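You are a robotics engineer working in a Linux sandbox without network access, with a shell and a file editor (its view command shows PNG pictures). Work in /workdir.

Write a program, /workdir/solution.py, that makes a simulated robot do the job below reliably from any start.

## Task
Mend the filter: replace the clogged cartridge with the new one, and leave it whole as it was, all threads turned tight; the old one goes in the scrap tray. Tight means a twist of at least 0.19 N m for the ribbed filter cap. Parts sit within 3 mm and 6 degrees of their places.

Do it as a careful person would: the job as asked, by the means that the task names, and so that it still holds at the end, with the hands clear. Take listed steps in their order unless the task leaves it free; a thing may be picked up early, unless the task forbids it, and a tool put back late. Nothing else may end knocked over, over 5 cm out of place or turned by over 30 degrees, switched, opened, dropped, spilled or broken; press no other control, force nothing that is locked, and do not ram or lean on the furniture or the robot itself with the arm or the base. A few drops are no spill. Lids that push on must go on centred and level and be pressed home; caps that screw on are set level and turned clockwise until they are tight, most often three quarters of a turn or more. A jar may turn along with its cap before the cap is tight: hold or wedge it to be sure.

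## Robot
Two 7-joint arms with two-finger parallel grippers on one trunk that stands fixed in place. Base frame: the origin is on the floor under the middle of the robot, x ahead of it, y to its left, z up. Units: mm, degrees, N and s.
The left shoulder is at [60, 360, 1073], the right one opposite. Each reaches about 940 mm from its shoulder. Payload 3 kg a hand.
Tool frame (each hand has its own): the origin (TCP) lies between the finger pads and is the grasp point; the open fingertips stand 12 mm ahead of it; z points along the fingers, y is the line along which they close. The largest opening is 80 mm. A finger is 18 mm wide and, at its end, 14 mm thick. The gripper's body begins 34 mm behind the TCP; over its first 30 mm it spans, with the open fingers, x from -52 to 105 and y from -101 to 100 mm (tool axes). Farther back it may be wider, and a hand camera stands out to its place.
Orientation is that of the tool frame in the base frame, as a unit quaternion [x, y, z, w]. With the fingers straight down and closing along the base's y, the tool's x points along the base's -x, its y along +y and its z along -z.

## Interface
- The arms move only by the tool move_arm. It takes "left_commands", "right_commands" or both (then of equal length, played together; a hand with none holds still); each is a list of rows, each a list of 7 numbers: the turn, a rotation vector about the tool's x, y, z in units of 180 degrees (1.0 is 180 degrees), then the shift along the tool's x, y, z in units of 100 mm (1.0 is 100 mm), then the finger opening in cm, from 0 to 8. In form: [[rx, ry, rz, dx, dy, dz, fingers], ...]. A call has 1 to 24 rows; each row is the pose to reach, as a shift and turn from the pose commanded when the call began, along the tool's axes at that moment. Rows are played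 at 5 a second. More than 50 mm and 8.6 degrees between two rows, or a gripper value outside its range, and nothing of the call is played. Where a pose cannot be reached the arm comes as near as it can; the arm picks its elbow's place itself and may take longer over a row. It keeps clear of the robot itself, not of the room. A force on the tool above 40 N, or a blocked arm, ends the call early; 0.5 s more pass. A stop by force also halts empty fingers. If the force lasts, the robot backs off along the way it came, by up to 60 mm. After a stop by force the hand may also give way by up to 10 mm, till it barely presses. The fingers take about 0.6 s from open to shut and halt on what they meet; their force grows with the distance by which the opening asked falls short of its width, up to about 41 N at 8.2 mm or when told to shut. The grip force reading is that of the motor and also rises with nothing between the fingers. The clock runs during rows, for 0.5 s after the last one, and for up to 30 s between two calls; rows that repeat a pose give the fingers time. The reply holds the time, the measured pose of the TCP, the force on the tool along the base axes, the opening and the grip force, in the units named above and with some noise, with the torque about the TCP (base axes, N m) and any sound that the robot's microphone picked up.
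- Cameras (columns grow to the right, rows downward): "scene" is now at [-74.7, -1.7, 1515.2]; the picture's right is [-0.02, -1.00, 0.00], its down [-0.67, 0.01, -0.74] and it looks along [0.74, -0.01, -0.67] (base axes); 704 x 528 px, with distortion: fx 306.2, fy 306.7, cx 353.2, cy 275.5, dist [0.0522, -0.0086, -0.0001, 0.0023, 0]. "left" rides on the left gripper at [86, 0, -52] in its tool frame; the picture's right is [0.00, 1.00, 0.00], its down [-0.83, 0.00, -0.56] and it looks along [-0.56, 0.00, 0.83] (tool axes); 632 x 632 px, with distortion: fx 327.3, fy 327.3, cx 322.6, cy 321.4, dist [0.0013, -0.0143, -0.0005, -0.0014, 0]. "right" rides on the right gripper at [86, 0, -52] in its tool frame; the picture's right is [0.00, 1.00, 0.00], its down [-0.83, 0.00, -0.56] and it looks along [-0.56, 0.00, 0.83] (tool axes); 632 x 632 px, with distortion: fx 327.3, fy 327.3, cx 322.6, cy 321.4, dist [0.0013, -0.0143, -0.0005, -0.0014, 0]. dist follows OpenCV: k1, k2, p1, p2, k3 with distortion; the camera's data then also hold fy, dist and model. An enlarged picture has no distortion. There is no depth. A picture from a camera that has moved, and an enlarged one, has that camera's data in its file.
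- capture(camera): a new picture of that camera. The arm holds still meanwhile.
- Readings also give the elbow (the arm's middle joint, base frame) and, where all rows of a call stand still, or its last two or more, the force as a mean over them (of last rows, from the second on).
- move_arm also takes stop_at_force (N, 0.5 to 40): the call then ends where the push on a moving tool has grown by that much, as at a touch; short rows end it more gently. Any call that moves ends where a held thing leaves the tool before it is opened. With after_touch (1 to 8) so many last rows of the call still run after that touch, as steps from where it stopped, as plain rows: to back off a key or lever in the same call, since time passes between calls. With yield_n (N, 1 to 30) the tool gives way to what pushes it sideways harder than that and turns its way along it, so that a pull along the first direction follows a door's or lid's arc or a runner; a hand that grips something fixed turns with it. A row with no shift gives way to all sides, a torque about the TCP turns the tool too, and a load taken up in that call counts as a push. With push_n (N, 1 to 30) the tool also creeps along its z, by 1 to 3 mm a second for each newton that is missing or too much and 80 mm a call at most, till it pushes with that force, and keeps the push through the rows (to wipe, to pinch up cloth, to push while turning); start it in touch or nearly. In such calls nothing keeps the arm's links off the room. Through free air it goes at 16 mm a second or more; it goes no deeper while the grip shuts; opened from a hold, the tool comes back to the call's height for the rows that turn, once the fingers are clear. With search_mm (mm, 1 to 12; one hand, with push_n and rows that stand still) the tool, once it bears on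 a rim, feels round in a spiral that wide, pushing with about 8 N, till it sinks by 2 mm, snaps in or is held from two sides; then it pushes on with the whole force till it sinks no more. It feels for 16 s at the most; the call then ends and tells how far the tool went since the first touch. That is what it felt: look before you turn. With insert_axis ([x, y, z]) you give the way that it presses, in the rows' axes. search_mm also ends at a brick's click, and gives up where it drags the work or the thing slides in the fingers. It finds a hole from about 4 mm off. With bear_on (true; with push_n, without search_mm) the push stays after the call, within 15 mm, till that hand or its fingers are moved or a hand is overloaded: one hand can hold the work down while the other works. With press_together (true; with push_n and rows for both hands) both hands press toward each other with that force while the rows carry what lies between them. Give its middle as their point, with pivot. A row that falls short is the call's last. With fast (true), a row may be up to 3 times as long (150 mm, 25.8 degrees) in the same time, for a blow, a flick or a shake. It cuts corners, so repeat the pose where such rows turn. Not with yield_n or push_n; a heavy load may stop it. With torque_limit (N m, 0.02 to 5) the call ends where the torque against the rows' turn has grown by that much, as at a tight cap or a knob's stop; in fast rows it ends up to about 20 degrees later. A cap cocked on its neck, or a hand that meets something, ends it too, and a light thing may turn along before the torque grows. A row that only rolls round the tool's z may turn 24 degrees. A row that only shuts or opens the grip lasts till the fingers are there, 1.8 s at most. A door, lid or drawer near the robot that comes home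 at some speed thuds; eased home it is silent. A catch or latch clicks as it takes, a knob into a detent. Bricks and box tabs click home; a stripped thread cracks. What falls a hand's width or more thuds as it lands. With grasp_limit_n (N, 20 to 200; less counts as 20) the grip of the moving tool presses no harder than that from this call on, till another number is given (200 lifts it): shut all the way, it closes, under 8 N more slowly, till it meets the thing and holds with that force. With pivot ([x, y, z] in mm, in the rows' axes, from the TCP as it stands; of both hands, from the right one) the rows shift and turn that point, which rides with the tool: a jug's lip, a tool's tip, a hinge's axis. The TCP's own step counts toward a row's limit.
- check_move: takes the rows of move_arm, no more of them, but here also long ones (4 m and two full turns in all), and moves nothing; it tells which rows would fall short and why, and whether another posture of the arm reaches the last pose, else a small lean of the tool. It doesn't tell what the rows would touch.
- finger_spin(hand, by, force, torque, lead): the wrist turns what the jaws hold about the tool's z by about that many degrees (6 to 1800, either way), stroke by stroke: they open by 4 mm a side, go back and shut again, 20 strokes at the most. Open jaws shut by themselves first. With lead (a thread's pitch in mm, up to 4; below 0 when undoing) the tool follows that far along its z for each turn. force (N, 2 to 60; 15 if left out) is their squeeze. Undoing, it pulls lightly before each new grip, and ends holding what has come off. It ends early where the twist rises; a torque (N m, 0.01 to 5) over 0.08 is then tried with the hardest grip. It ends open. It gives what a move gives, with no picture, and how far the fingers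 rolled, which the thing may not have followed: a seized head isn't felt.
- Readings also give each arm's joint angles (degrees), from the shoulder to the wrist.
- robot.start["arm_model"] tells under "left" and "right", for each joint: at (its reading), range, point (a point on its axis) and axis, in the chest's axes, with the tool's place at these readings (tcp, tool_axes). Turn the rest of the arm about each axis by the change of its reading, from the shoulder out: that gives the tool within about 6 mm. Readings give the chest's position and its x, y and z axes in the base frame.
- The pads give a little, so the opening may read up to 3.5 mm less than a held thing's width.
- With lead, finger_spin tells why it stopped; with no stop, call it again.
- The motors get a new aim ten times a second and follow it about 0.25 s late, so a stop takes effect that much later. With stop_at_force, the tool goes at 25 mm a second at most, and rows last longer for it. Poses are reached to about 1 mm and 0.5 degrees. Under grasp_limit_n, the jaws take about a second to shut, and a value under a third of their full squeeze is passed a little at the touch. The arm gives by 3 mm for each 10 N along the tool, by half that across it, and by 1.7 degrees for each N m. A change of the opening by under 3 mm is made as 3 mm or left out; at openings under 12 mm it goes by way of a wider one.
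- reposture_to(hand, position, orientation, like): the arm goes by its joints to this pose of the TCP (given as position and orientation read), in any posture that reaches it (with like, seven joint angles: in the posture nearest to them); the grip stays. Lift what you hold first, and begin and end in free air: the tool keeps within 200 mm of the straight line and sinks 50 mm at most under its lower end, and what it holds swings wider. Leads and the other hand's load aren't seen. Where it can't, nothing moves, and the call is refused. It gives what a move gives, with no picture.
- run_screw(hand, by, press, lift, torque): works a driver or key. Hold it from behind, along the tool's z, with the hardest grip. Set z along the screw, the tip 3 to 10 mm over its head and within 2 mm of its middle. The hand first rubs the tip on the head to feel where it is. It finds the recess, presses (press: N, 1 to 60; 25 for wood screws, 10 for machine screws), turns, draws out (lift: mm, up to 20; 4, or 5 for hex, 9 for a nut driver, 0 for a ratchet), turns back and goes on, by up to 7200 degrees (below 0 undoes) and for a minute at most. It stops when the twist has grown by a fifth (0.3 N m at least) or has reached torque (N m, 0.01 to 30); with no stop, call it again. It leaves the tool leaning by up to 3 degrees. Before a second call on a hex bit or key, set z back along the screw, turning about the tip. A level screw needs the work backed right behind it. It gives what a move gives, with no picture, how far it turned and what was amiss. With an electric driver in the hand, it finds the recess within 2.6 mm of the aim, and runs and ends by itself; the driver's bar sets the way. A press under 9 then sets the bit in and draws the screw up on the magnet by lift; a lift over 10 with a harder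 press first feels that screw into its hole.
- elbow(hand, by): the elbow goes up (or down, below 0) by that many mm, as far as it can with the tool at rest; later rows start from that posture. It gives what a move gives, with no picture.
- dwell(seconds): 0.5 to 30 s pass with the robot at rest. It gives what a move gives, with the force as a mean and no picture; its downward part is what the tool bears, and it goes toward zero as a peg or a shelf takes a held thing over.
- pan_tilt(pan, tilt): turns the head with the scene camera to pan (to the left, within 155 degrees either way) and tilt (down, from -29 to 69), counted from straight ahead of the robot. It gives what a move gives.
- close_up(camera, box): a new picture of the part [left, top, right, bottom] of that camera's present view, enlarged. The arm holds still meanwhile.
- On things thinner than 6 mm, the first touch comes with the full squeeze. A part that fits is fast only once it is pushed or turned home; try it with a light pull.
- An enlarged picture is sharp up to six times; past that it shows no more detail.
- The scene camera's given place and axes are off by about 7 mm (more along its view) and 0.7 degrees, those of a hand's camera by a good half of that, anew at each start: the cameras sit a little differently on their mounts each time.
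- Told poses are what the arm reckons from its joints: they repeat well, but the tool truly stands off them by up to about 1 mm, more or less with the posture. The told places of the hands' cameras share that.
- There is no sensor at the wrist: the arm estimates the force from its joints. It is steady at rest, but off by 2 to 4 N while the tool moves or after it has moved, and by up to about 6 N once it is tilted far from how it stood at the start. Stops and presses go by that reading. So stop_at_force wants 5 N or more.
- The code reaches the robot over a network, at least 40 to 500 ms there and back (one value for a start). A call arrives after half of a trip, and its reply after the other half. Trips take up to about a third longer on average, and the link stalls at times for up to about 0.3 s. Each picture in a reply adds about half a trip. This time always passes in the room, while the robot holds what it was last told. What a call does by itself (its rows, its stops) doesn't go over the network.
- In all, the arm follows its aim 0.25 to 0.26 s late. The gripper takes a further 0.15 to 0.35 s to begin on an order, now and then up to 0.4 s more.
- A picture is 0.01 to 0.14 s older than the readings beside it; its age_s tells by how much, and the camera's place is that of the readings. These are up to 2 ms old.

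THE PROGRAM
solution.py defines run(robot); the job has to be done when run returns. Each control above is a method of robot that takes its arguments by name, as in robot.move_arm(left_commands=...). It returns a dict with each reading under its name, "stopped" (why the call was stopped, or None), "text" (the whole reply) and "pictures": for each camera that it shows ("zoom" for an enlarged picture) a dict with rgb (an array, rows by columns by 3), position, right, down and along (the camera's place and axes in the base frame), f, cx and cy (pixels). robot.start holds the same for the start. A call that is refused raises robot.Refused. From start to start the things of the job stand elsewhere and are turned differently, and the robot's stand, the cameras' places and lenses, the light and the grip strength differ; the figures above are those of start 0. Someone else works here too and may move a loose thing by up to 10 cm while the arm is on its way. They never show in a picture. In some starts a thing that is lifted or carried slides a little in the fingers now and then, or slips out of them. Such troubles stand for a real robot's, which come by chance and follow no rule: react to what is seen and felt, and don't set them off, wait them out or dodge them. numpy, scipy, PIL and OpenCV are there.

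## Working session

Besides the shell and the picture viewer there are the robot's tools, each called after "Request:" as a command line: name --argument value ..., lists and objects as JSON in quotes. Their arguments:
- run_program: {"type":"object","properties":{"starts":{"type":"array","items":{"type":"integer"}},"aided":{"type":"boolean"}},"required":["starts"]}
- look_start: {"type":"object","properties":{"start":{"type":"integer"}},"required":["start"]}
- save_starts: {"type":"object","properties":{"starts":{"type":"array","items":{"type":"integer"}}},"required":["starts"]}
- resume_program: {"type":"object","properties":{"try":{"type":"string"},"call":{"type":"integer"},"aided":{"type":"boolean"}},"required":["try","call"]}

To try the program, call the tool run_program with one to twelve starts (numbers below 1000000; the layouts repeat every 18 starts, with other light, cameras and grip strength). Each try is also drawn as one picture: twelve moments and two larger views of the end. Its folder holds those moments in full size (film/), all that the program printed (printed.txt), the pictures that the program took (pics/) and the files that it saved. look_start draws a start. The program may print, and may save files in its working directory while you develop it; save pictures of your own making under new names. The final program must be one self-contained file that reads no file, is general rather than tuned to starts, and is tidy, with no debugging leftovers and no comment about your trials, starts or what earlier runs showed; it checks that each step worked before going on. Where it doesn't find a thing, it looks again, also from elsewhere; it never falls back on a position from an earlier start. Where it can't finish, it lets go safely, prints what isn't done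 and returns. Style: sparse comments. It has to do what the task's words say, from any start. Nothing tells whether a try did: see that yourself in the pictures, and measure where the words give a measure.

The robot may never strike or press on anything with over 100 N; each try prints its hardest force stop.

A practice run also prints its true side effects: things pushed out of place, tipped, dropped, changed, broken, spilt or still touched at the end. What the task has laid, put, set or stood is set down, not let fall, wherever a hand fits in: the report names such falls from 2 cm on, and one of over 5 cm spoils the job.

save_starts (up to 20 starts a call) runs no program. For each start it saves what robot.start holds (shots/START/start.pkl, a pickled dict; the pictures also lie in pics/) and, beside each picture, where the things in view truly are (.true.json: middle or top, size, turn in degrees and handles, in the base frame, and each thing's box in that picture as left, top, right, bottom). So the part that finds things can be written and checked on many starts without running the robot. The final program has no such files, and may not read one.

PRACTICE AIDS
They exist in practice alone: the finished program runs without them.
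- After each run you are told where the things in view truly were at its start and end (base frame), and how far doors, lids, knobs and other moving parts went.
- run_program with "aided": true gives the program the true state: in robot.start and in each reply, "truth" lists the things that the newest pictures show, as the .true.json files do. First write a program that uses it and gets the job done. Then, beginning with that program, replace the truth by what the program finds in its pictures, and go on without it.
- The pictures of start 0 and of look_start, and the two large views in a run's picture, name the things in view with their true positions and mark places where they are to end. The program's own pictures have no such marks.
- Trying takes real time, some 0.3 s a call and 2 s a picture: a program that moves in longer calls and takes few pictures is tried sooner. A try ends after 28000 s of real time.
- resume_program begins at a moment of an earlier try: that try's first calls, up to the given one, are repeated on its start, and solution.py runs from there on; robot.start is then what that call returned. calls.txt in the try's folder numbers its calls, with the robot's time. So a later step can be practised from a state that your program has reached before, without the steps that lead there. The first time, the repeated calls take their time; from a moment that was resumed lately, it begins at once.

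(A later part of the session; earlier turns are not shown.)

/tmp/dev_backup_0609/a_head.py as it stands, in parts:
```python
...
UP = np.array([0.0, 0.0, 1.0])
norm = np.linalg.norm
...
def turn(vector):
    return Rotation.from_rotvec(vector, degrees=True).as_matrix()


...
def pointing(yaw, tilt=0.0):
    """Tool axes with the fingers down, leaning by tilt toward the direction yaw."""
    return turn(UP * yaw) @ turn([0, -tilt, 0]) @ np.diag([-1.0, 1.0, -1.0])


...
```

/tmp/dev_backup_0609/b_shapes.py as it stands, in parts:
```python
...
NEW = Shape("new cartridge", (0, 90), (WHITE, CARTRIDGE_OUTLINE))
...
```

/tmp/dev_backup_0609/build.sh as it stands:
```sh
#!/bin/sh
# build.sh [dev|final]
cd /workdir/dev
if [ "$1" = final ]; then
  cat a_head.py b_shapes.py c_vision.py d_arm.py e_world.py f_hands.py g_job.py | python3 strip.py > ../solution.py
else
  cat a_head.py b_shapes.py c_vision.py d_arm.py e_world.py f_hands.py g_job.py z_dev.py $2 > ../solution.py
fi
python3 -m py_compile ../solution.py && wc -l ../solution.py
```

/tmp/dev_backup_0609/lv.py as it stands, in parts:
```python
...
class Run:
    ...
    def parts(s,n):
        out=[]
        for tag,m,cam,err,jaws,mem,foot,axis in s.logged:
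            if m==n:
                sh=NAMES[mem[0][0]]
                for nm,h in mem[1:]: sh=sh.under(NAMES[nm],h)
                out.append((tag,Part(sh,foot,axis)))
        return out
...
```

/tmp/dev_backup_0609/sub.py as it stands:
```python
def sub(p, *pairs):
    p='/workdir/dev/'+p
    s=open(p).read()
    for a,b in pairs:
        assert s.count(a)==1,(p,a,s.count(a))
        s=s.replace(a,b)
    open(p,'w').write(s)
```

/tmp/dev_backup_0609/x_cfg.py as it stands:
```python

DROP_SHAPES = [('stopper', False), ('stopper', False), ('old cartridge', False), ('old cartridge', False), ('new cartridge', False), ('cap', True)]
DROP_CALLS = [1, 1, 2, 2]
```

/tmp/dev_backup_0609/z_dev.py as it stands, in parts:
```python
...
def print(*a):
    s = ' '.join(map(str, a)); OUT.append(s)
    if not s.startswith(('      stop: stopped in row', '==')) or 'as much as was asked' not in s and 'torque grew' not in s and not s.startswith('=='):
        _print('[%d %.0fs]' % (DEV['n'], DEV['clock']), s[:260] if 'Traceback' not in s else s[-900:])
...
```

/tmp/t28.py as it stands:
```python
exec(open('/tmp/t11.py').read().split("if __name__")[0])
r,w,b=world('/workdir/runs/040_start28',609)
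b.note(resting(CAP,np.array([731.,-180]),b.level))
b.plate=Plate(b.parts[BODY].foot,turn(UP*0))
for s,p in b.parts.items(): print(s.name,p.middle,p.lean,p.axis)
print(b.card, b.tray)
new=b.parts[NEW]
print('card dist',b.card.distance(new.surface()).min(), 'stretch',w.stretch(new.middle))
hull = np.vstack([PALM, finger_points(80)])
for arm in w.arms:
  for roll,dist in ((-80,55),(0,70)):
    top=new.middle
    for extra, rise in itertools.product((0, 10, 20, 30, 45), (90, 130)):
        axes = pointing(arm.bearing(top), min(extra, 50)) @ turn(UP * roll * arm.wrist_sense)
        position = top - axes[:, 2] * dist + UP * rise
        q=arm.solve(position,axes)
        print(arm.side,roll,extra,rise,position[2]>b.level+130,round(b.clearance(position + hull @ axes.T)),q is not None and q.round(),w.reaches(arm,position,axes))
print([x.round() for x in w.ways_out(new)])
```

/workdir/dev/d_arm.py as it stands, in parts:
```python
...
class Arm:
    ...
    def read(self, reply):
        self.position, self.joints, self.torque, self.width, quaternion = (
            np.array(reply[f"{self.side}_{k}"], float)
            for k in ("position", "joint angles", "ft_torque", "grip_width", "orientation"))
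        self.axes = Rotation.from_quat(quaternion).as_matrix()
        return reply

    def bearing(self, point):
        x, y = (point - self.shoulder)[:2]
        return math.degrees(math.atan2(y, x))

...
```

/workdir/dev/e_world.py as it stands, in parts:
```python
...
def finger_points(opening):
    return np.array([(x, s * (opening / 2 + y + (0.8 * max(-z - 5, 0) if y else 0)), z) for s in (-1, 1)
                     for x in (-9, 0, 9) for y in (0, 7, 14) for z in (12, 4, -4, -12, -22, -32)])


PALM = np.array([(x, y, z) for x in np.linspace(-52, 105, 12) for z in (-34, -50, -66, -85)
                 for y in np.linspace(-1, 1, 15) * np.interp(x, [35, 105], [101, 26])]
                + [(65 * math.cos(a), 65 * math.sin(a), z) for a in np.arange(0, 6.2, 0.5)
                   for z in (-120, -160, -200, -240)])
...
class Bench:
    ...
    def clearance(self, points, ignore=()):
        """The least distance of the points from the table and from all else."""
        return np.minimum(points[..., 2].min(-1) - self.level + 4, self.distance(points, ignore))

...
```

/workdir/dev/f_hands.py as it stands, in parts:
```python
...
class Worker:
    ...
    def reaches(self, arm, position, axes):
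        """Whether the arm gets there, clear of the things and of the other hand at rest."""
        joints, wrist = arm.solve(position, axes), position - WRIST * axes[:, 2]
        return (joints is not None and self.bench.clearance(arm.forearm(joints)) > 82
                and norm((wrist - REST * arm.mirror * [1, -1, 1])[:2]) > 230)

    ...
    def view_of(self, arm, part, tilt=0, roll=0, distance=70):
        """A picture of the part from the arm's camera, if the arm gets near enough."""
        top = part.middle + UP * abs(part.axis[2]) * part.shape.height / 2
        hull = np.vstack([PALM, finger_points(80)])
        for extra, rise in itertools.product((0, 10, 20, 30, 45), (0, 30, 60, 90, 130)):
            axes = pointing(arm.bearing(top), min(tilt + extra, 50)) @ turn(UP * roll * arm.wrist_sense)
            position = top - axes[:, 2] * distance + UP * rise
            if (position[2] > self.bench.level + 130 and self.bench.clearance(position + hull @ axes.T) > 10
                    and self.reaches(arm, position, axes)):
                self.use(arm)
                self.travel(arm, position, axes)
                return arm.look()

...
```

View /tmp/v.png

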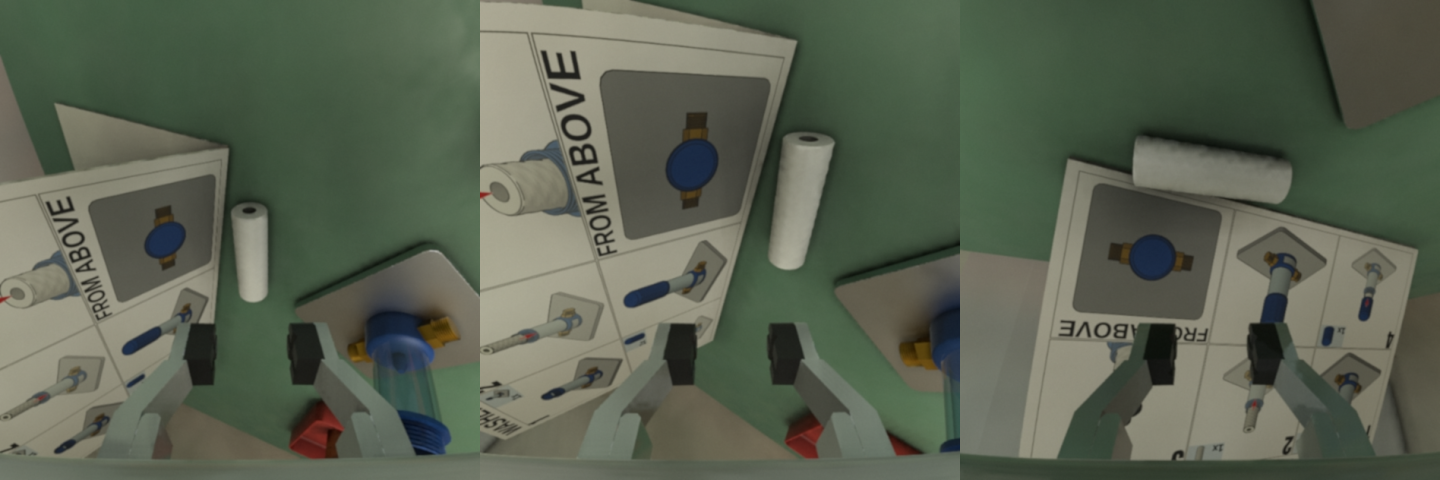

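```bash
cd /workdir; for d in runs/*; do if [ -f $d/printed.txt ] && ! grep -q "x_drop\|DROP\|PUSHES" $d/solution.py 2>/dev/null; then if grep -q "slipped\|left the tool" $d/printed.txt; then echo "$d: $(grep -h 'slipped' $d/printed.txt | tr '\n' ' ' | cut -c1-200) => $(grep -h 'mended\|Not done' $d/printed.txt | cut -c1-100)"; fi; fi; done; ls runs | sed 's/_.*//' | uniq -c | tr '\n' ' '; cat dev/x_drop.py dev/x_cfg.py
```

```text
runs/016_start6: [69 160s] Trouble: the cap slipped out of the fingers.  => [325 697s] The filter is mended.
runs/018_start26: [78 192s] Trouble: the cap slipped out of the fingers.  => [281 682s] The filter is mended.
runs/018_start30: [135 348s] Trouble: the new cartridge slipped out of the fingers.  => [288 763s] The filter is mended.
runs/021_start208: [78 173s] Trouble: the cap slipped out of the fingers.  => [335 715s] The filter is mended.
runs/022_start108: [81 184s] Trouble: the cap slipped out of the fingers.  => [276 641s] The filter is mended.
runs/022_start208: [103 226s] Trouble: the old cartridge slipped out of the fingers. [160 346s] Trouble: the new cartridge slipped out of the fingers.  => [247 552s] Not done: insert new, insert stopper, put cap on, tighten, check.
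runs/023_start301: Trouble: the old cartridge slipped out of the fingers.  => The filter is mended.
runs/023_start304: Trouble: the old cartridge slipped out of the fingers.  => The filter is mended.
runs/024_start2:     raise Trouble(f"the {name} slipped out of the fingers") <run_path>.Trouble: the new cartridge slipped out of the fingers  => 
runs/025_start2: [49 124s] Trouble: the new cartridge slipped out of the fingers.  => 
runs/027_start21: [100 199s] Trouble: the new cartridge slipped out of the fingers.  => 
runs/028_start100: [78 154s] Trouble: the new cartridge slipped out of the fingers.  => 
runs/028_start20: [103 176s] Trouble: the new cartridge slipped out of the fingers. [136 236s] Trouble: the new cartridge slipped out of the fingers.  => 
runs/029_start21: [70 137s] Trouble: the new cartridge slipped out of the fingers. [93 183s] Trouble: the new cartridge slipped out of the fingers.  => 
runs/033_start2: [69 132s] Trouble: the new cartridge slipped out of the fingers. [93 187s] Trouble: the new cartridge slipped out of the fingers. [114 225s] Trouble: the new cartridge slipped out of the fingers.  => 
runs/040_start28: [172 315s] Trouble: the new cartridge slipped out of the fingers.  => [690 1716s] Not done: insert new, insert stopper, put cap on, tighten, check.
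      1 002       1 003       1 004       1 005       1 006       1 007       1 008       1 010       1 011       1 012       1 013       4 014       3 015      12 016       1 017      12 018       6 019      12 020      12 021       6 022      12 023       1 024       1 025       1 026       2 027       8 028       8 029       1 030       1 031       1 032      10 033      12 034      12 035      12 036      12 037      12 038       1 039      12 040 

# ---- test harness: lets a held part fall once, at a random moment
import os, random
random.seed(os.urandom(8))
DROP = dict(shape=random.choice(DROP_SHAPES), skip=random.choice(DROP_CALLS), done=False)
_play = Arm.play
def _play_and_drop(self, steps, **options):
    if self.held and not DROP['done'] and self.held.shape.name == DROP['shape'][0] and norm(steps[-1][1]) > 15 and not options:
        if (DROP['shape'][0] == 'cap') and (DROP['shape'][1] != (NEW in JOB[0].bench.parts and JOB[0].inside(NEW))):
            return _play(self, steps, **options)
        DROP['skip'] -= 1
        if DROP['skip'] < 0:
            DROP['done'] = True
            k = random.randint(1, len(steps))
            held, self.held = self.held, None
            self.opening = 0.0
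            rows = steps[:k]
            self.robot.move_arm(**{self.side + '_commands': [[*map(float, np.r_[np.divide(w, 180), np.divide(d, 100)]), 0 if i < k - 3 else (self.width + 8) / 10] for i, (w, d) in enumerate(rows + rows[-1:] * (k < 4) * 2)]})
            self.read(self.robot.move_arm(**{self.side + '_commands': [[0] * 6 + [(self.width + 3) / 10]] * 2}))
            self.read(self.robot.move_arm(**{self.side + '_commands': [[0] * 7] * 2}))
            self.aim = self.position, self.axes
            print('TEST DROP', DROP['shape'], self.position.round())
            raise Trouble(f"the {held.shape.name} slipped out of the fingers")
    return _play(self, steps, **options)
Arm.play = _play_and_drop
JOB = []
_job_init = Job.__init__
def _keep(self, robot):
    _job_init(self, robot); JOB.append(self)
Job.__init__ = _keep

DROP_SHAPES = [('old cartridge', False)]*2 + [('new cartridge', False), ('cap', True), ('cap', False), ('stopper', False), ('stopper', False)]
DROP_CALLS = [0, 1, 1, 2]
```

```bash
cd /workdir; cat > /tmp/t28c.py <<'E'
exec(open('/tmp/t28.py').read().split("hull = ")[0])
b.missing={NEW}; b.parts.pop(NEW)
hull = np.vstack([PALM, finger_points(80)])
for arm in w.arms:
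  for roll,dist in ((-80,55),(0,70)):
    top=new.middle; ok=[]
    for extra, rise in itertools.product((0, 10, 20, 30, 45), (90, 130,180,230)):
        axes = pointing(arm.bearing(top), min(extra, 50)) @ turn(UP * roll * arm.wrist_sense)
        position = top - axes[:, 2] * dist + UP * rise
        if b.clearance(position + hull @ axes.T)>10 and w.reaches(arm,position,axes): ok.append((extra,rise))
    print(arm.side,roll,ok)
E
python3 /tmp/t28c.py | tail -4
```

```text
right -80 [(30, 230), (45, 230)]
right 0 [(30, 180), (30, 230), (45, 230)]
left -80 [(45, 230)]
left 0 [(30, 180), (30, 230), (45, 230)]
```

```bash
cd /workdir/dev; cat slides.py slip.py; cd ..; grep -h "held " runs/0{16,18,19,20,21,22,34,35,36,37,38,40}_*/log.txt | python3 -c "
import sys,re,numpy as np
for l in sys.stdin:
    m=re.findall(r'\[([^\]]*)\]',l)
    try: v=np.array(m[-1].split(),float)
    except: continue
    if len(v)==4 and np.linalg.norm(v[1:])>3.5: print(l.strip()[:150])
" | head -70; grep -c SLID runs/0{16,18,19,20,21,22,34,35,36,37,38,40}_*/log.txt | grep -v ":0"
```

```text
import pickle,sys,numpy as np
from scipy.spatial.transform import Rotation
np.set_printoptions(precision=1,suppress=True,linewidth=200)
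N=('cartridge','clogged cartridge','ribbed filter cap','cartridge stopper')
for d in sys.argv[1:]:
    try: C=pickle.load(open(d+'/rec.pkl','rb'))['calls']
    except Exception: continue
    for side in ('left','right'):
        ref={}
        for i,(n,kw,r) in enumerate(C):
            if side+'_position' not in r: continue
            if side+'_commands' not in kw: continue
            if kw[side+'_commands'][-1][6]>0 or r[side+'_grip_force']<10: ref={}; continue
            p=np.array(r[side+'_position']); A=Rotation.from_quat(r[side+'_orientation']).as_matrix()
            for t in r.get('truth',[]):
                if t['name'] in N and 'centre' in t:
                    o=(np.array(t['centre'])-p)@A
                    w=r[side+'_grip_width']
                    kind={'ribbed filter cap':w>45,'cartridge stopper':w<20}.get(t['name'],25<w<40)
                    if np.linalg.norm(o)<60 and kind:
                        tt=np.degrees(np.arccos(-A[2,2]))
                        if t['name'] in ref and (np.linalg.norm(o-ref[t['name']][0])>2.4):
                            print(d,i,side,t['name'],'moved',o-ref[t['name']][0],'tilt',ref[t['name']][1],'->',t['tilt'],'tool tilt %.0f'%tt,'z',p[2], (r['stopped'] or '')[:60])
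                        ref[t['name']]=(o,t['tilt'])
import pickle,sys,numpy as np
np.set_printoptions(precision=0,suppress=True,linewidth=220)
for d in sys.argv[1:]:
    try: C=pickle.load(open(d+'/rec.pkl','rb'))['calls']
    except Exception: continue
    for i,(n,kw,r) in enumerate(C):
        if 'left the tool' in (r.get('stopped') or ''):
            side='left' if 'left_commands' in kw else 'right'
            print(d)
            for j in range(i-3,i+8):
                n,kw,r=C[j]; rows=kw.get(side+'_commands',[[0]*7])
                print('  ',j,n[:5],'%.1f'%r.get('clock',0),len(rows),np.array(rows[-1])*[180,180,180,100,100,100,10],np.array(r.get(side+'_position',0)),r.get(side+'_grip_width'),r.get('heard',''),[(t['name'][:9],t['centre'],t['tilt']) for t in r.get('truth',[]) if t['name'] in('cartridge','ribbed filter cap') and 'centre' in t and j>=i-1],(r.get('stopped') or '')[:18])
101  230s held    old car+ [719. 264. 923.] 2* err [1.5 0.  1.5] 2* [ 0.77  3.55 -1.47 -0.65]
137  321s held    new car [739.  26. 944.] 0* err [0.8 0.2 0.7] 0* [  0.64   0.88   0.3  -12.72]
199  433s held    stopper [ 690. -167.  939.] 1* err [ 2.4  0.3 -1. ] 2* [ 0.8   2.17  0.22 -3.28]
189  429s held    stopper [713.  53. 937.] 1* err [ 2.  -1.4 -1.5] 1* [ 0.81  1.93 -1.31 -3.06]
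110  230s held    old car+ [573. 315. 917.] 1* err [ 12.9 316.   80.1] 0* [ 0.2   1.65 -0.07 -6.53]
114  236s held    old car+ [790. 300. 913.] 1* err [230.5 301.2  75.8] 0* [ 0.2   1.53  0.37 -6.65]
210  539s held    stopper [660. -12. 934.] 1* err [ 2.9 -0.3 -1.6] 1* [ 0.82  1.68 -0.36 -3.09]
253  449s held    cap [757.  26. 986.] 1* [0.61 5.7  8.57 2.43]
311  549s held    cap [ 760. -178.  901.] 90* [ 0.75 -0.95  2.28  8.09]
211  386s held    new car [580. -97. 960.] 0* [0.63 1.38 2.55 2.87]
245  436s held    stopper [ 644. -163.  934.] 0* [ 0.83  1.9   0.46 -3.85]
604 1347s held    stopper [ 739. -123.  945.] 1* [ 0.77 -0.4   2.06  7.08]
223  413s held    new car [527. -30. 881.] 90* [  0.55 -22.47   0.15  -1.14]
138  259s held    old car+ [776. 366. 917.] 1* [ 0.79  1.78  0.39 -4.98]
runs/022_start106/log.txt:1
runs/022_start112/log.txt:1
runs/022_start115/log.txt:1
runs/034_start3/log.txt:1
runs/035_start3/log.txt:1
runs/038_start6/log.txt:1
```

```bash
cd /workdir/dev; python3 - <<'E'
exec(open('sub.py').read())
sub('f_hands.py',("""        for extra, rise in itertools.product((0, 10, 20, 30, 45), (0, 30, 60, 90, 130)):
""","""        for extra, rise in itertools.chain(*(itertools.product((0, 10, 20, 30, 45), rises)
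                                             for rises in ((0, 30, 60, 90, 130), (180, 230)))):
"""))
E
./build.sh final; cd ..; awk 'length>120' solution.py | wc -l; grep -n "log(" solution.py; python3 -m pyflakes solution.py 2>&1 | head; grep -n "#" solution.py; cat dev/strip.py
```

```text
1640 ../solution.py
0
200:        u, v = (np.log(smooth[..., k] / smooth[..., 1]) for k in (0, 2))
205:        u, v = u - math.log(red / green) - 0.24, v - math.log(blue / green) - 0.14
244:        sigma = 0.6 * 1.2 ** round(math.log(max(sigma / 0.6, 1), 1.2))
python3.13: No module named pyflakes
54:# ---------------------------------------------------------------- shapes
159:# Heights of the parts' feet in the whole filter.
165:# ---------------------------------------------------------------- vision
404:# ---------------------------------------------------------------- arms
568:# ---------------------------------------------------------------- the bench
570:# The lean of a cartridge that has one end on the tray's rim.
763:            # A missing part may hang on the filter.
832:# ---------------------------------------------------------------- finding and handling
834:# Grades of merit.
836:# Views of a thing: the hand's extra tilt, its roll and its distance.
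839:# Sideways shifts to try, in the tool's axes, when a part does not go into its seat.
914:            # Long ways also pass over the height of a cartridge, wherever it may stand by now.
918:        # On a straight way the wrist may wind itself up, and the elbow swings out if the hand tilts sideways.
1109:        # A part whose top points at the robot is the easiest to stand up.
1141:            # The opening shrinks when a part slides toward the fingertips: grip it afresh.
1152:            # The stopper's flange is as wide as the cartridge: keep the pads below it, as the filter's neck allows.
1272:        # With no room behind the part, the fingertips wedge it forward as they come down.
1335:            # Whatever is still between the fingers is brought down before they open.
1345:# ---------------------------------------------------------------- the job
1349:# The arm's torque reading wanders by some 0.15 N m, so the cap is turned well past the 0.19 N m asked.
1444:                # Under the stopper a cartridge hardly shows, but there has to be one.
1537:        # One that has fallen into the tray is laid there afresh only if a hand fits in.
import sys,re
out=[l for l in sys.stdin.read().split('\n') if not re.match(r'\s*log\(',l)]
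text='\n'.join(out).rstrip('\n')+'\n'
text=re.sub(r'\n+(# -{20,})',r'\n\n\n\1',text)
sys.stdout.write(text)
```

Request:
run_program --starts '[400,401,402,403,404,405,406,407,408,409,410,411]'

```text
start 400: the program ran to its end; ended at 575 s after 316 calls; force stops 0; side effects: none; picture: runs/041_start400/film.png
truly, at the start (base frame, mm): washer filter body middle [751.0, 17.0, 802.0], turned -137.0 degrees; cartridge middle [592.0, -7.0, 794.0], turned -3.0 degrees; ribbed filter cap middle [751.0, 17.0, 882.0], turned -137.0 degrees; clogged cartridge middle [751.0, 17.0, 837.0], turned -137.0 degrees; scrap tray top [720.0, 310.0, 744.0], turned -90.0 degrees
truly, at the end (base frame, mm): washer filter body middle [751.0, 17.0, 802.0], turned -137.0 degrees; cartridge middle [752.0, 17.0, 837.0], turned 8.0 degrees; ribbed filter cap middle [751.0, 17.0, 882.0], turned -137.0 degrees; clogged cartridge middle [717.0, 313.0, 798.0], turned -105.0 degrees; scrap tray top [720.0, 310.0, 744.0], turned -90.0 degrees
The filter is mended.

start 401: the program ran to its end; ended at 617 s after 319 calls; force stops 0; side effects: none; picture: runs/041_start401/film.png
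truly, at the start (base frame, mm): washer filter body middle [643.0, -162.0, 802.0], turned -126.0 degrees; cartridge middle [483.0, -85.0, 794.0], turned 154.0 degrees; ribbed filter cap middle [643.0, -162.0, 882.0], turned -126.0 degrees; clogged cartridge middle [643.0, -162.0, 837.0], turned -126.0 degrees; scrap tray top [570.0, 210.0, 744.0], turned -90.0 degrees; scrap tray middle [570.0, 210.0, 757.0], turned -90.0 degrees
truly, at the end (base frame, mm): washer filter body middle [643.0, -161.0, 802.0], turned -126.0 degrees; cartridge middle [643.0, -161.0, 837.0], turned 142.0 degrees; ribbed filter cap middle [643.0, -161.0, 882.0], turned -134.0 degrees; clogged cartridge middle [568.0, 218.0, 798.0], turned -100.0 degrees; scrap tray top [570.0, 210.0, 744.0], turned -90.0 degrees; scrap tray middle [570.0, 210.0, 757.0], turned -90.0 degrees
The filter is mended.

start 402: the program ran to its end; ended at 600 s after 316 calls; force stops 0; side effects: none; picture: runs/041_start402/film.png
truly, at the start (base frame, mm): washer filter body middle [713.0, -41.0, 802.0], turned -80.0 degrees; cartridge middle [652.0, -262.0, 794.0], turned -171.0 degrees; ribbed filter cap middle [713.0, -41.0, 882.0], turned -80.0 degrees; clogged cartridge middle [713.0, -41.0, 837.0], turned -80.0 degrees; scrap tray top [720.0, 210.0, 744.0], turned -90.0 degrees; scrap tray middle [720.0, 210.0, 757.0], turned -90.0 degrees
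truly, at the end (base frame, mm): washer filter body middle [714.0, -41.0, 802.0], turned -81.0 degrees; cartridge middle [714.0, -41.0, 837.0], turned -156.0 degrees; ribbed filter cap middle [714.0, -41.0, 882.0], turned 81.0 degrees; clogged cartridge middle [717.0, 218.0, 798.0], turned -66.0 degrees; scrap tray top [720.0, 210.0, 744.0], turned -90.0 degrees
The filter is mended.

start 403: the program ran to its end; ended at 849 s after 384 calls; force stops 0; side effects: none; picture: runs/041_start403/film.png
truly, at the start (base frame, mm): washer filter body middle [560.0, -1.0, 802.0], turned -71.0 degrees; cartridge middle [658.0, -366.0, 794.0], turned 113.0 degrees; ribbed filter cap middle [560.0, -1.0, 882.0], turned -71.0 degrees; clogged cartridge middle [560.0, -1.0, 837.0], turned -71.0 degrees; scrap tray top [570.0, 310.0, 744.0], turned -90.0 degrees; scrap tray middle [570.0, 310.0, 757.0], turned -90.0 degrees; filter leaflet middle [876.0, -160.0, 873.0], turned -110.0 degrees
truly, at the end (base frame, mm): washer filter body middle [560.0, 0.0, 802.0], turned -71.0 degrees; cartridge middle [560.0, 0.0, 837.0], turned 146.0 degrees; ribbed filter cap middle [560.0, 0.0, 882.0], turned 76.0 degrees; clogged cartridge middle [569.0, 315.0, 798.0], turned -41.0 degrees; scrap tray top [570.0, 310.0, 744.0], turned -90.0 degrees; scrap tray middle [570.0, 310.0, 757.0], turned -90.0 degrees
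Trouble: the cap slipped out of the fingers.
The filter is mended.

start 404: the program ran to its end; ended at 697 s after 320 calls; force stops 0; side effects: none; picture: runs/041_start404/film.png
truly, at the start (base frame, mm): washer filter body middle [657.0, -13.0, 802.0], turned -88.0 degrees; cartridge middle [680.0, -210.0, 794.0], turned 5.0 degrees; ribbed filter cap middle [657.0, -13.0, 882.0], turned -88.0 degrees; clogged cartridge middle [657.0, -13.0, 837.0], turned -88.0 degrees; scrap tray top [620.0, 210.0, 744.0], turned -90.0 degrees; scrap tray middle [620.0, 210.0, 757.0], turned -90.0 degrees
truly, at the end (base frame, mm): washer filter body middle [657.0, -13.0, 802.0], turned -88.0 degrees; cartridge middle [656.0, -12.0, 837.0], turned 12.0 degrees; ribbed filter cap middle [657.0, -13.0, 882.0], turned -95.0 degrees; clogged cartridge middle [623.0, 215.0, 798.0], turned -68.0 degrees; scrap tray top [620.0, 210.0, 744.0], turned -90.0 degrees; scrap tray middle [620.0, 210.0, 757.0], turned -90.0 degrees
The filter is mended.

start 405: the program ran to its end; ended at 624 s after 327 calls; force stops 0; side effects: none; picture: runs/041_start405/film.png
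truly, at the start (base frame, mm): washer filter body middle [807.0, -108.0, 802.0], turned -63.0 degrees; cartridge middle [664.0, -138.0, 794.0], turned 28.0 degrees; ribbed filter cap middle [807.0, -108.0, 882.0], turned -63.0 degrees; clogged cartridge middle [807.0, -108.0, 837.0], turned -63.0 degrees; scrap tray top [770.0, 360.0, 744.0], turned -90.0 degrees
truly, at the end (base frame, mm): washer filter body middle [807.0, -108.0, 802.0], turned -63.0 degrees; cartridge middle [807.0, -109.0, 837.0], turned 33.0 degrees; ribbed filter cap middle [807.0, -108.0, 882.0], turned -65.0 degrees; clogged cartridge middle [781.0, 364.0, 798.0], turned -28.0 degrees; scrap tray top [770.0, 360.0, 744.0], turned -90.0 degrees
The filter is mended.

start 406: the program ran to its end; ended at 822 s after 338 calls; force stops 0; side effects: none; picture: runs/041_start406/film.png
truly, at the start (base frame, mm): washer filter body middle [738.0, 26.0, 802.0], turned -122.0 degrees; cartridge middle [886.0, -87.0, 794.0], turned -103.0 degrees; ribbed filter cap middle [738.0, 26.0, 882.0], turned -122.0 degrees; clogged cartridge middle [738.0, 26.0, 837.0], turned -122.0 degrees; scrap tray top [670.0, 360.0, 744.0], turned -90.0 degrees; scrap tray middle [670.0, 360.0, 757.0], turned -90.0 degrees
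truly, at the end (base frame, mm): washer filter body middle [738.0, 27.0, 802.0], turned -122.0 degrees; cartridge middle [893.0, 43.0, 757.0], turned 177.0 degrees; cartridge stopper middle [672.0, 363.0, 857.0], turned -93.0 degrees; ribbed filter cap middle [731.0, -180.0, 773.0], turned -147.0 degrees; clogged cartridge middle [672.0, 364.0, 798.0], turned -93.0 degrees; scrap tray top [670.0, 360.0, 744.0], turned -90.0 degrees; scrap tray middle [670.0, 360.0, 757.0], turned -90.0 degrees
Trouble: the new cartridge slipped out of the fingers.
Trouble: the new cartridge cannot be gripped where it is.
Trouble: the new cartridge cannot be gripped where it is.
Trouble: the new cartridge cannot be gripped where it is.
Trouble: the new cartridge cannot be gripped where it is.
Trouble: the new cartridge cannot be gripped where it is.
Trouble: the new cartridge cannot be gripped where it is.
Not done: insert new, insert stopper, put cap on, tighten, check.

start 407: the program ran to its end; ended at 624 s after 322 calls; force stops 0; side effects: none; picture: runs/041_start407/film.png
truly, at the start (base frame, mm): washer filter body middle [725.0, -40.0, 802.0], turned -174.0 degrees; cartridge middle [622.0, -254.0, 794.0], turned 5.0 degrees; ribbed filter cap middle [725.0, -40.0, 882.0], turned -174.0 degrees; clogged cartridge middle [725.0, -40.0, 837.0], turned -174.0 degrees; scrap tray top [670.0, 260.0, 744.0], turned -90.0 degrees; scrap tray middle [670.0, 260.0, 757.0], turned -90.0 degrees
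truly, at the end (base frame, mm): washer filter body middle [725.0, -40.0, 802.0], turned -173.0 degrees; cartridge middle [725.0, -40.0, 837.0], turned 31.0 degrees; ribbed filter cap middle [725.0, -40.0, 882.0], turned -11.0 degrees; clogged cartridge middle [669.0, 268.0, 798.0], turned -159.0 degrees; scrap tray top [670.0, 260.0, 744.0], turned -90.0 degrees
The filter is mended.

start 408: the program ran to its end; ended at 609 s after 325 calls; force stops 0; side effects: none; picture: runs/041_start408/film.png
truly, at the start (base frame, mm): washer filter body middle [689.0, -165.0, 802.0], turned -15.0 degrees; cartridge middle [515.0, -397.0, 794.0], turned -129.0 degrees; ribbed filter cap middle [689.0, -165.0, 882.0], turned -15.0 degrees; clogged cartridge middle [689.0, -165.0, 837.0], turned -15.0 degrees; scrap tray top [620.0, 210.0, 744.0], turned -90.0 degrees; scrap tray middle [620.0, 210.0, 757.0], turned -90.0 degrees; filter leaflet middle [928.0, -9.0, 873.0], turned -90.0 degrees
truly, at the end (base frame, mm): washer filter body middle [689.0, -166.0, 802.0], turned -15.0 degrees; cartridge middle [689.0, -166.0, 837.0], turned -112.0 degrees; ribbed filter cap middle [689.0, -166.0, 882.0], turned -15.0 degrees; clogged cartridge middle [622.0, 220.0, 798.0], turned 8.0 degrees; scrap tray top [620.0, 210.0, 744.0], turned -90.0 degrees; scrap tray middle [620.0, 210.0, 757.0], turned -90.0 degrees
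The filter is mended.

start 409: the program ran to its end; ended at 600 s after 321 calls; force stops 0; side effects: none; picture: runs/041_start409/film.png
truly, at the start (base frame, mm): washer filter body middle [686.0, 8.0, 802.0], turned -77.0 degrees; cartridge middle [647.0, -194.0, 794.0], turned -155.0 degrees; ribbed filter cap middle [686.0, 8.0, 882.0], turned -77.0 degrees; clogged cartridge middle [686.0, 8.0, 837.0], turned -77.0 degrees; scrap tray top [620.0, 310.0, 744.0], turned -90.0 degrees; scrap tray middle [620.0, 310.0, 757.0], turned -90.0 degrees; filter leaflet middle [942.0, -24.0, 873.0], turned -77.0 degrees
truly, at the end (base frame, mm): washer filter body middle [685.0, 8.0, 802.0], turned -77.0 degrees; cartridge middle [685.0, 8.0, 837.0], turned -151.0 degrees; ribbed filter cap middle [685.0, 8.0, 882.0], turned -109.0 degrees; clogged cartridge middle [623.0, 320.0, 798.0], turned -45.0 degrees; scrap tray top [620.0, 310.0, 744.0], turned -90.0 degrees; scrap tray middle [620.0, 310.0, 757.0], turned -90.0 degrees
The filter is mended.

start 410: the program ran to its end; ended at 612 s after 329 calls; force stops 0; side effects: none; picture: runs/041_start410/film.png
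truly, at the start (base frame, mm): washer filter body middle [655.0, 52.0, 802.0], turned -103.0 degrees; cartridge middle [605.0, -134.0, 794.0], turned -36.0 degrees; ribbed filter cap middle [655.0, 52.0, 882.0], turned -103.0 degrees; clogged cartridge middle [655.0, 52.0, 837.0], turned -103.0 degrees; scrap tray top [670.0, 310.0, 744.0], turned -90.0 degrees; filter leaflet middle [952.0, -164.0, 873.0], turned -87.0 degrees; scrap tray middle [670.0, 310.0, 757.0], turned -90.0 degrees
truly, at the end (base frame, mm): washer filter body middle [655.0, 52.0, 802.0], turned -103.0 degrees; cartridge middle [655.0, 52.0, 837.0], turned -33.0 degrees; ribbed filter cap middle [655.0, 52.0, 882.0], turned -66.0 degrees; clogged cartridge middle [674.0, 315.0, 798.0], turned -77.0 degrees; scrap tray top [670.0, 310.0, 744.0], turned -90.0 degrees; scrap tray middle [670.0, 310.0, 757.0], turned -90.0 degrees
The filter is mended.

start 411: the program ran to its end; ended at 633 s after 316 calls; force stops 0; side effects: none; picture: runs/041_start411/film.png
truly, at the start (base frame, mm): washer filter body middle [638.0, -130.0, 802.0], turned -72.0 degrees; cartridge middle [505.0, -172.0, 794.0], turned -9.0 degrees; ribbed filter cap middle [638.0, -130.0, 882.0], turned -72.0 degrees; clogged cartridge middle [638.0, -130.0, 837.0], turned -72.0 degrees; scrap tray top [620.0, 210.0, 744.0], turned -90.0 degrees; scrap tray middle [620.0, 210.0, 757.0], turned -90.0 degrees; filter leaflet middle [856.0, -164.0, 873.0], turned -90.0 degrees
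truly, at the end (base frame, mm): washer filter body middle [638.0, -130.0, 802.0], turned -72.0 degrees; cartridge middle [638.0, -130.0, 837.0], turned -22.0 degrees; ribbed filter cap middle [638.0, -130.0, 882.0], turned -91.0 degrees; clogged cartridge middle [624.0, 217.0, 798.0], turned -49.0 degrees; scrap tray top [620.0, 210.0, 744.0], turned -90.0 degrees; scrap tray middle [620.0, 210.0, 757.0], turned -90.0 degrees
The filter is mended.
```

```bash
cd /workdir; cp solution.py dev/final_v2.txt; grep -n "left the tool\|slip" runs/041_start406/calls.txt | head; sed -n 160,182p runs/041_start406/calls.txt | cut -c1-250; echo; sed -n 164,176p runs/040_start28/calls.txt | cut -c1-250; for d in runs/*; do s=${d##*start}; if [ $((s%18)) = 10 ]; then echo "$d $(grep -h 'slipped\|TEST\|mended\|Not done' $d/printed.txt | tr '\n' ' ' | cut -c1-260)"; fi; done
```

```text
160 296.1 s capture
161 296.6 s check_move
162 300.8 s move_arm
163 300.9 s capture
164 301.6 s check_move
165 303.0 s move_arm
166 303.2 s capture
167 306.7 s move_arm
168 308.3 s move_arm
169 310.9 s move_arm
170 312.3 s move_arm
171 312.8 s check_move
172 314.9 s move_arm
173 315.9 s move_arm
174 317.4 s move_arm
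175 318.8 s move_arm
176 319.0 s check_move
177 320.6 s move_arm
178 325.7 s move_arm
179 325.8 s capture
180 326.4 s check_move
181 330.6 s move_arm
182 330.8 s capture

164 302.5 s check_move
165 304.0 s move_arm
166 304.2 s capture
167 307.7 s move_arm
168 309.3 s move_arm
169 312.0 s move_arm
170 313.5 s move_arm
171 313.9 s check_move
172 315.3 s move_arm
173 316.4 s move_arm
174 317.9 s move_arm
175 319.7 s move_arm
176 320.0 s check_move
runs/016_start10 [255 543s] The filter is mended. 
runs/019_start100 [165 387s] TEST DROP {'shape': ('stopper', False), 'skip': -1, 'done': True} 4 16 [693. 279. 919.] [165 387s] Trouble: the stopper slipped out of the fingers. [471 1196s] Not done: find dropped parts, insert stopper, put cap on, tighten, check. 
runs/021_start208 [78 173s] Trouble: the cap slipped out of the fingers. [335 715s] The filter is mended. 
runs/022_start208 [103 226s] Trouble: the old cartridge slipped out of the fingers. [160 346s] Trouble: the new cartridge slipped out of the fingers. [247 552s] Not done: insert new, insert stopper, put cap on, tighten, check. 
runs/028_start100 [78 154s] Trouble: the new cartridge slipped out of the fingers. 
runs/034_start10 [203 361s] TEST DROP ('stopper', False) [670. 370. 919.] [203 361s] Trouble: the stopper slipped out of the fingers. [364 663s] The filter is mended. 
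runs/035_start10 [203 360s] TEST DROP ('stopper', False) [670. 370. 919.] [203 360s] Trouble: the stopper slipped out of the fingers. [362 653s] The filter is mended. 
runs/037_start10 [133 246s] TEST DROP ('old cartridge', False) [681. 311. 981.] [133 246s] Trouble: the old cartridge slipped out of the fingers. [582 1086s] Not done: find dropped parts, scrap old, insert new, insert stopper, put cap on, tighten, check. 
runs/040_start28 [172 315s] Trouble: the new cartridge slipped out of the fingers. [690 1716s] Not done: insert new, insert stopper, put cap on, tighten, check. 
runs/041_start406 Trouble: the new cartridge slipped out of the fingers. Not done: insert new, insert stopper, put cap on, tighten, check. 
```

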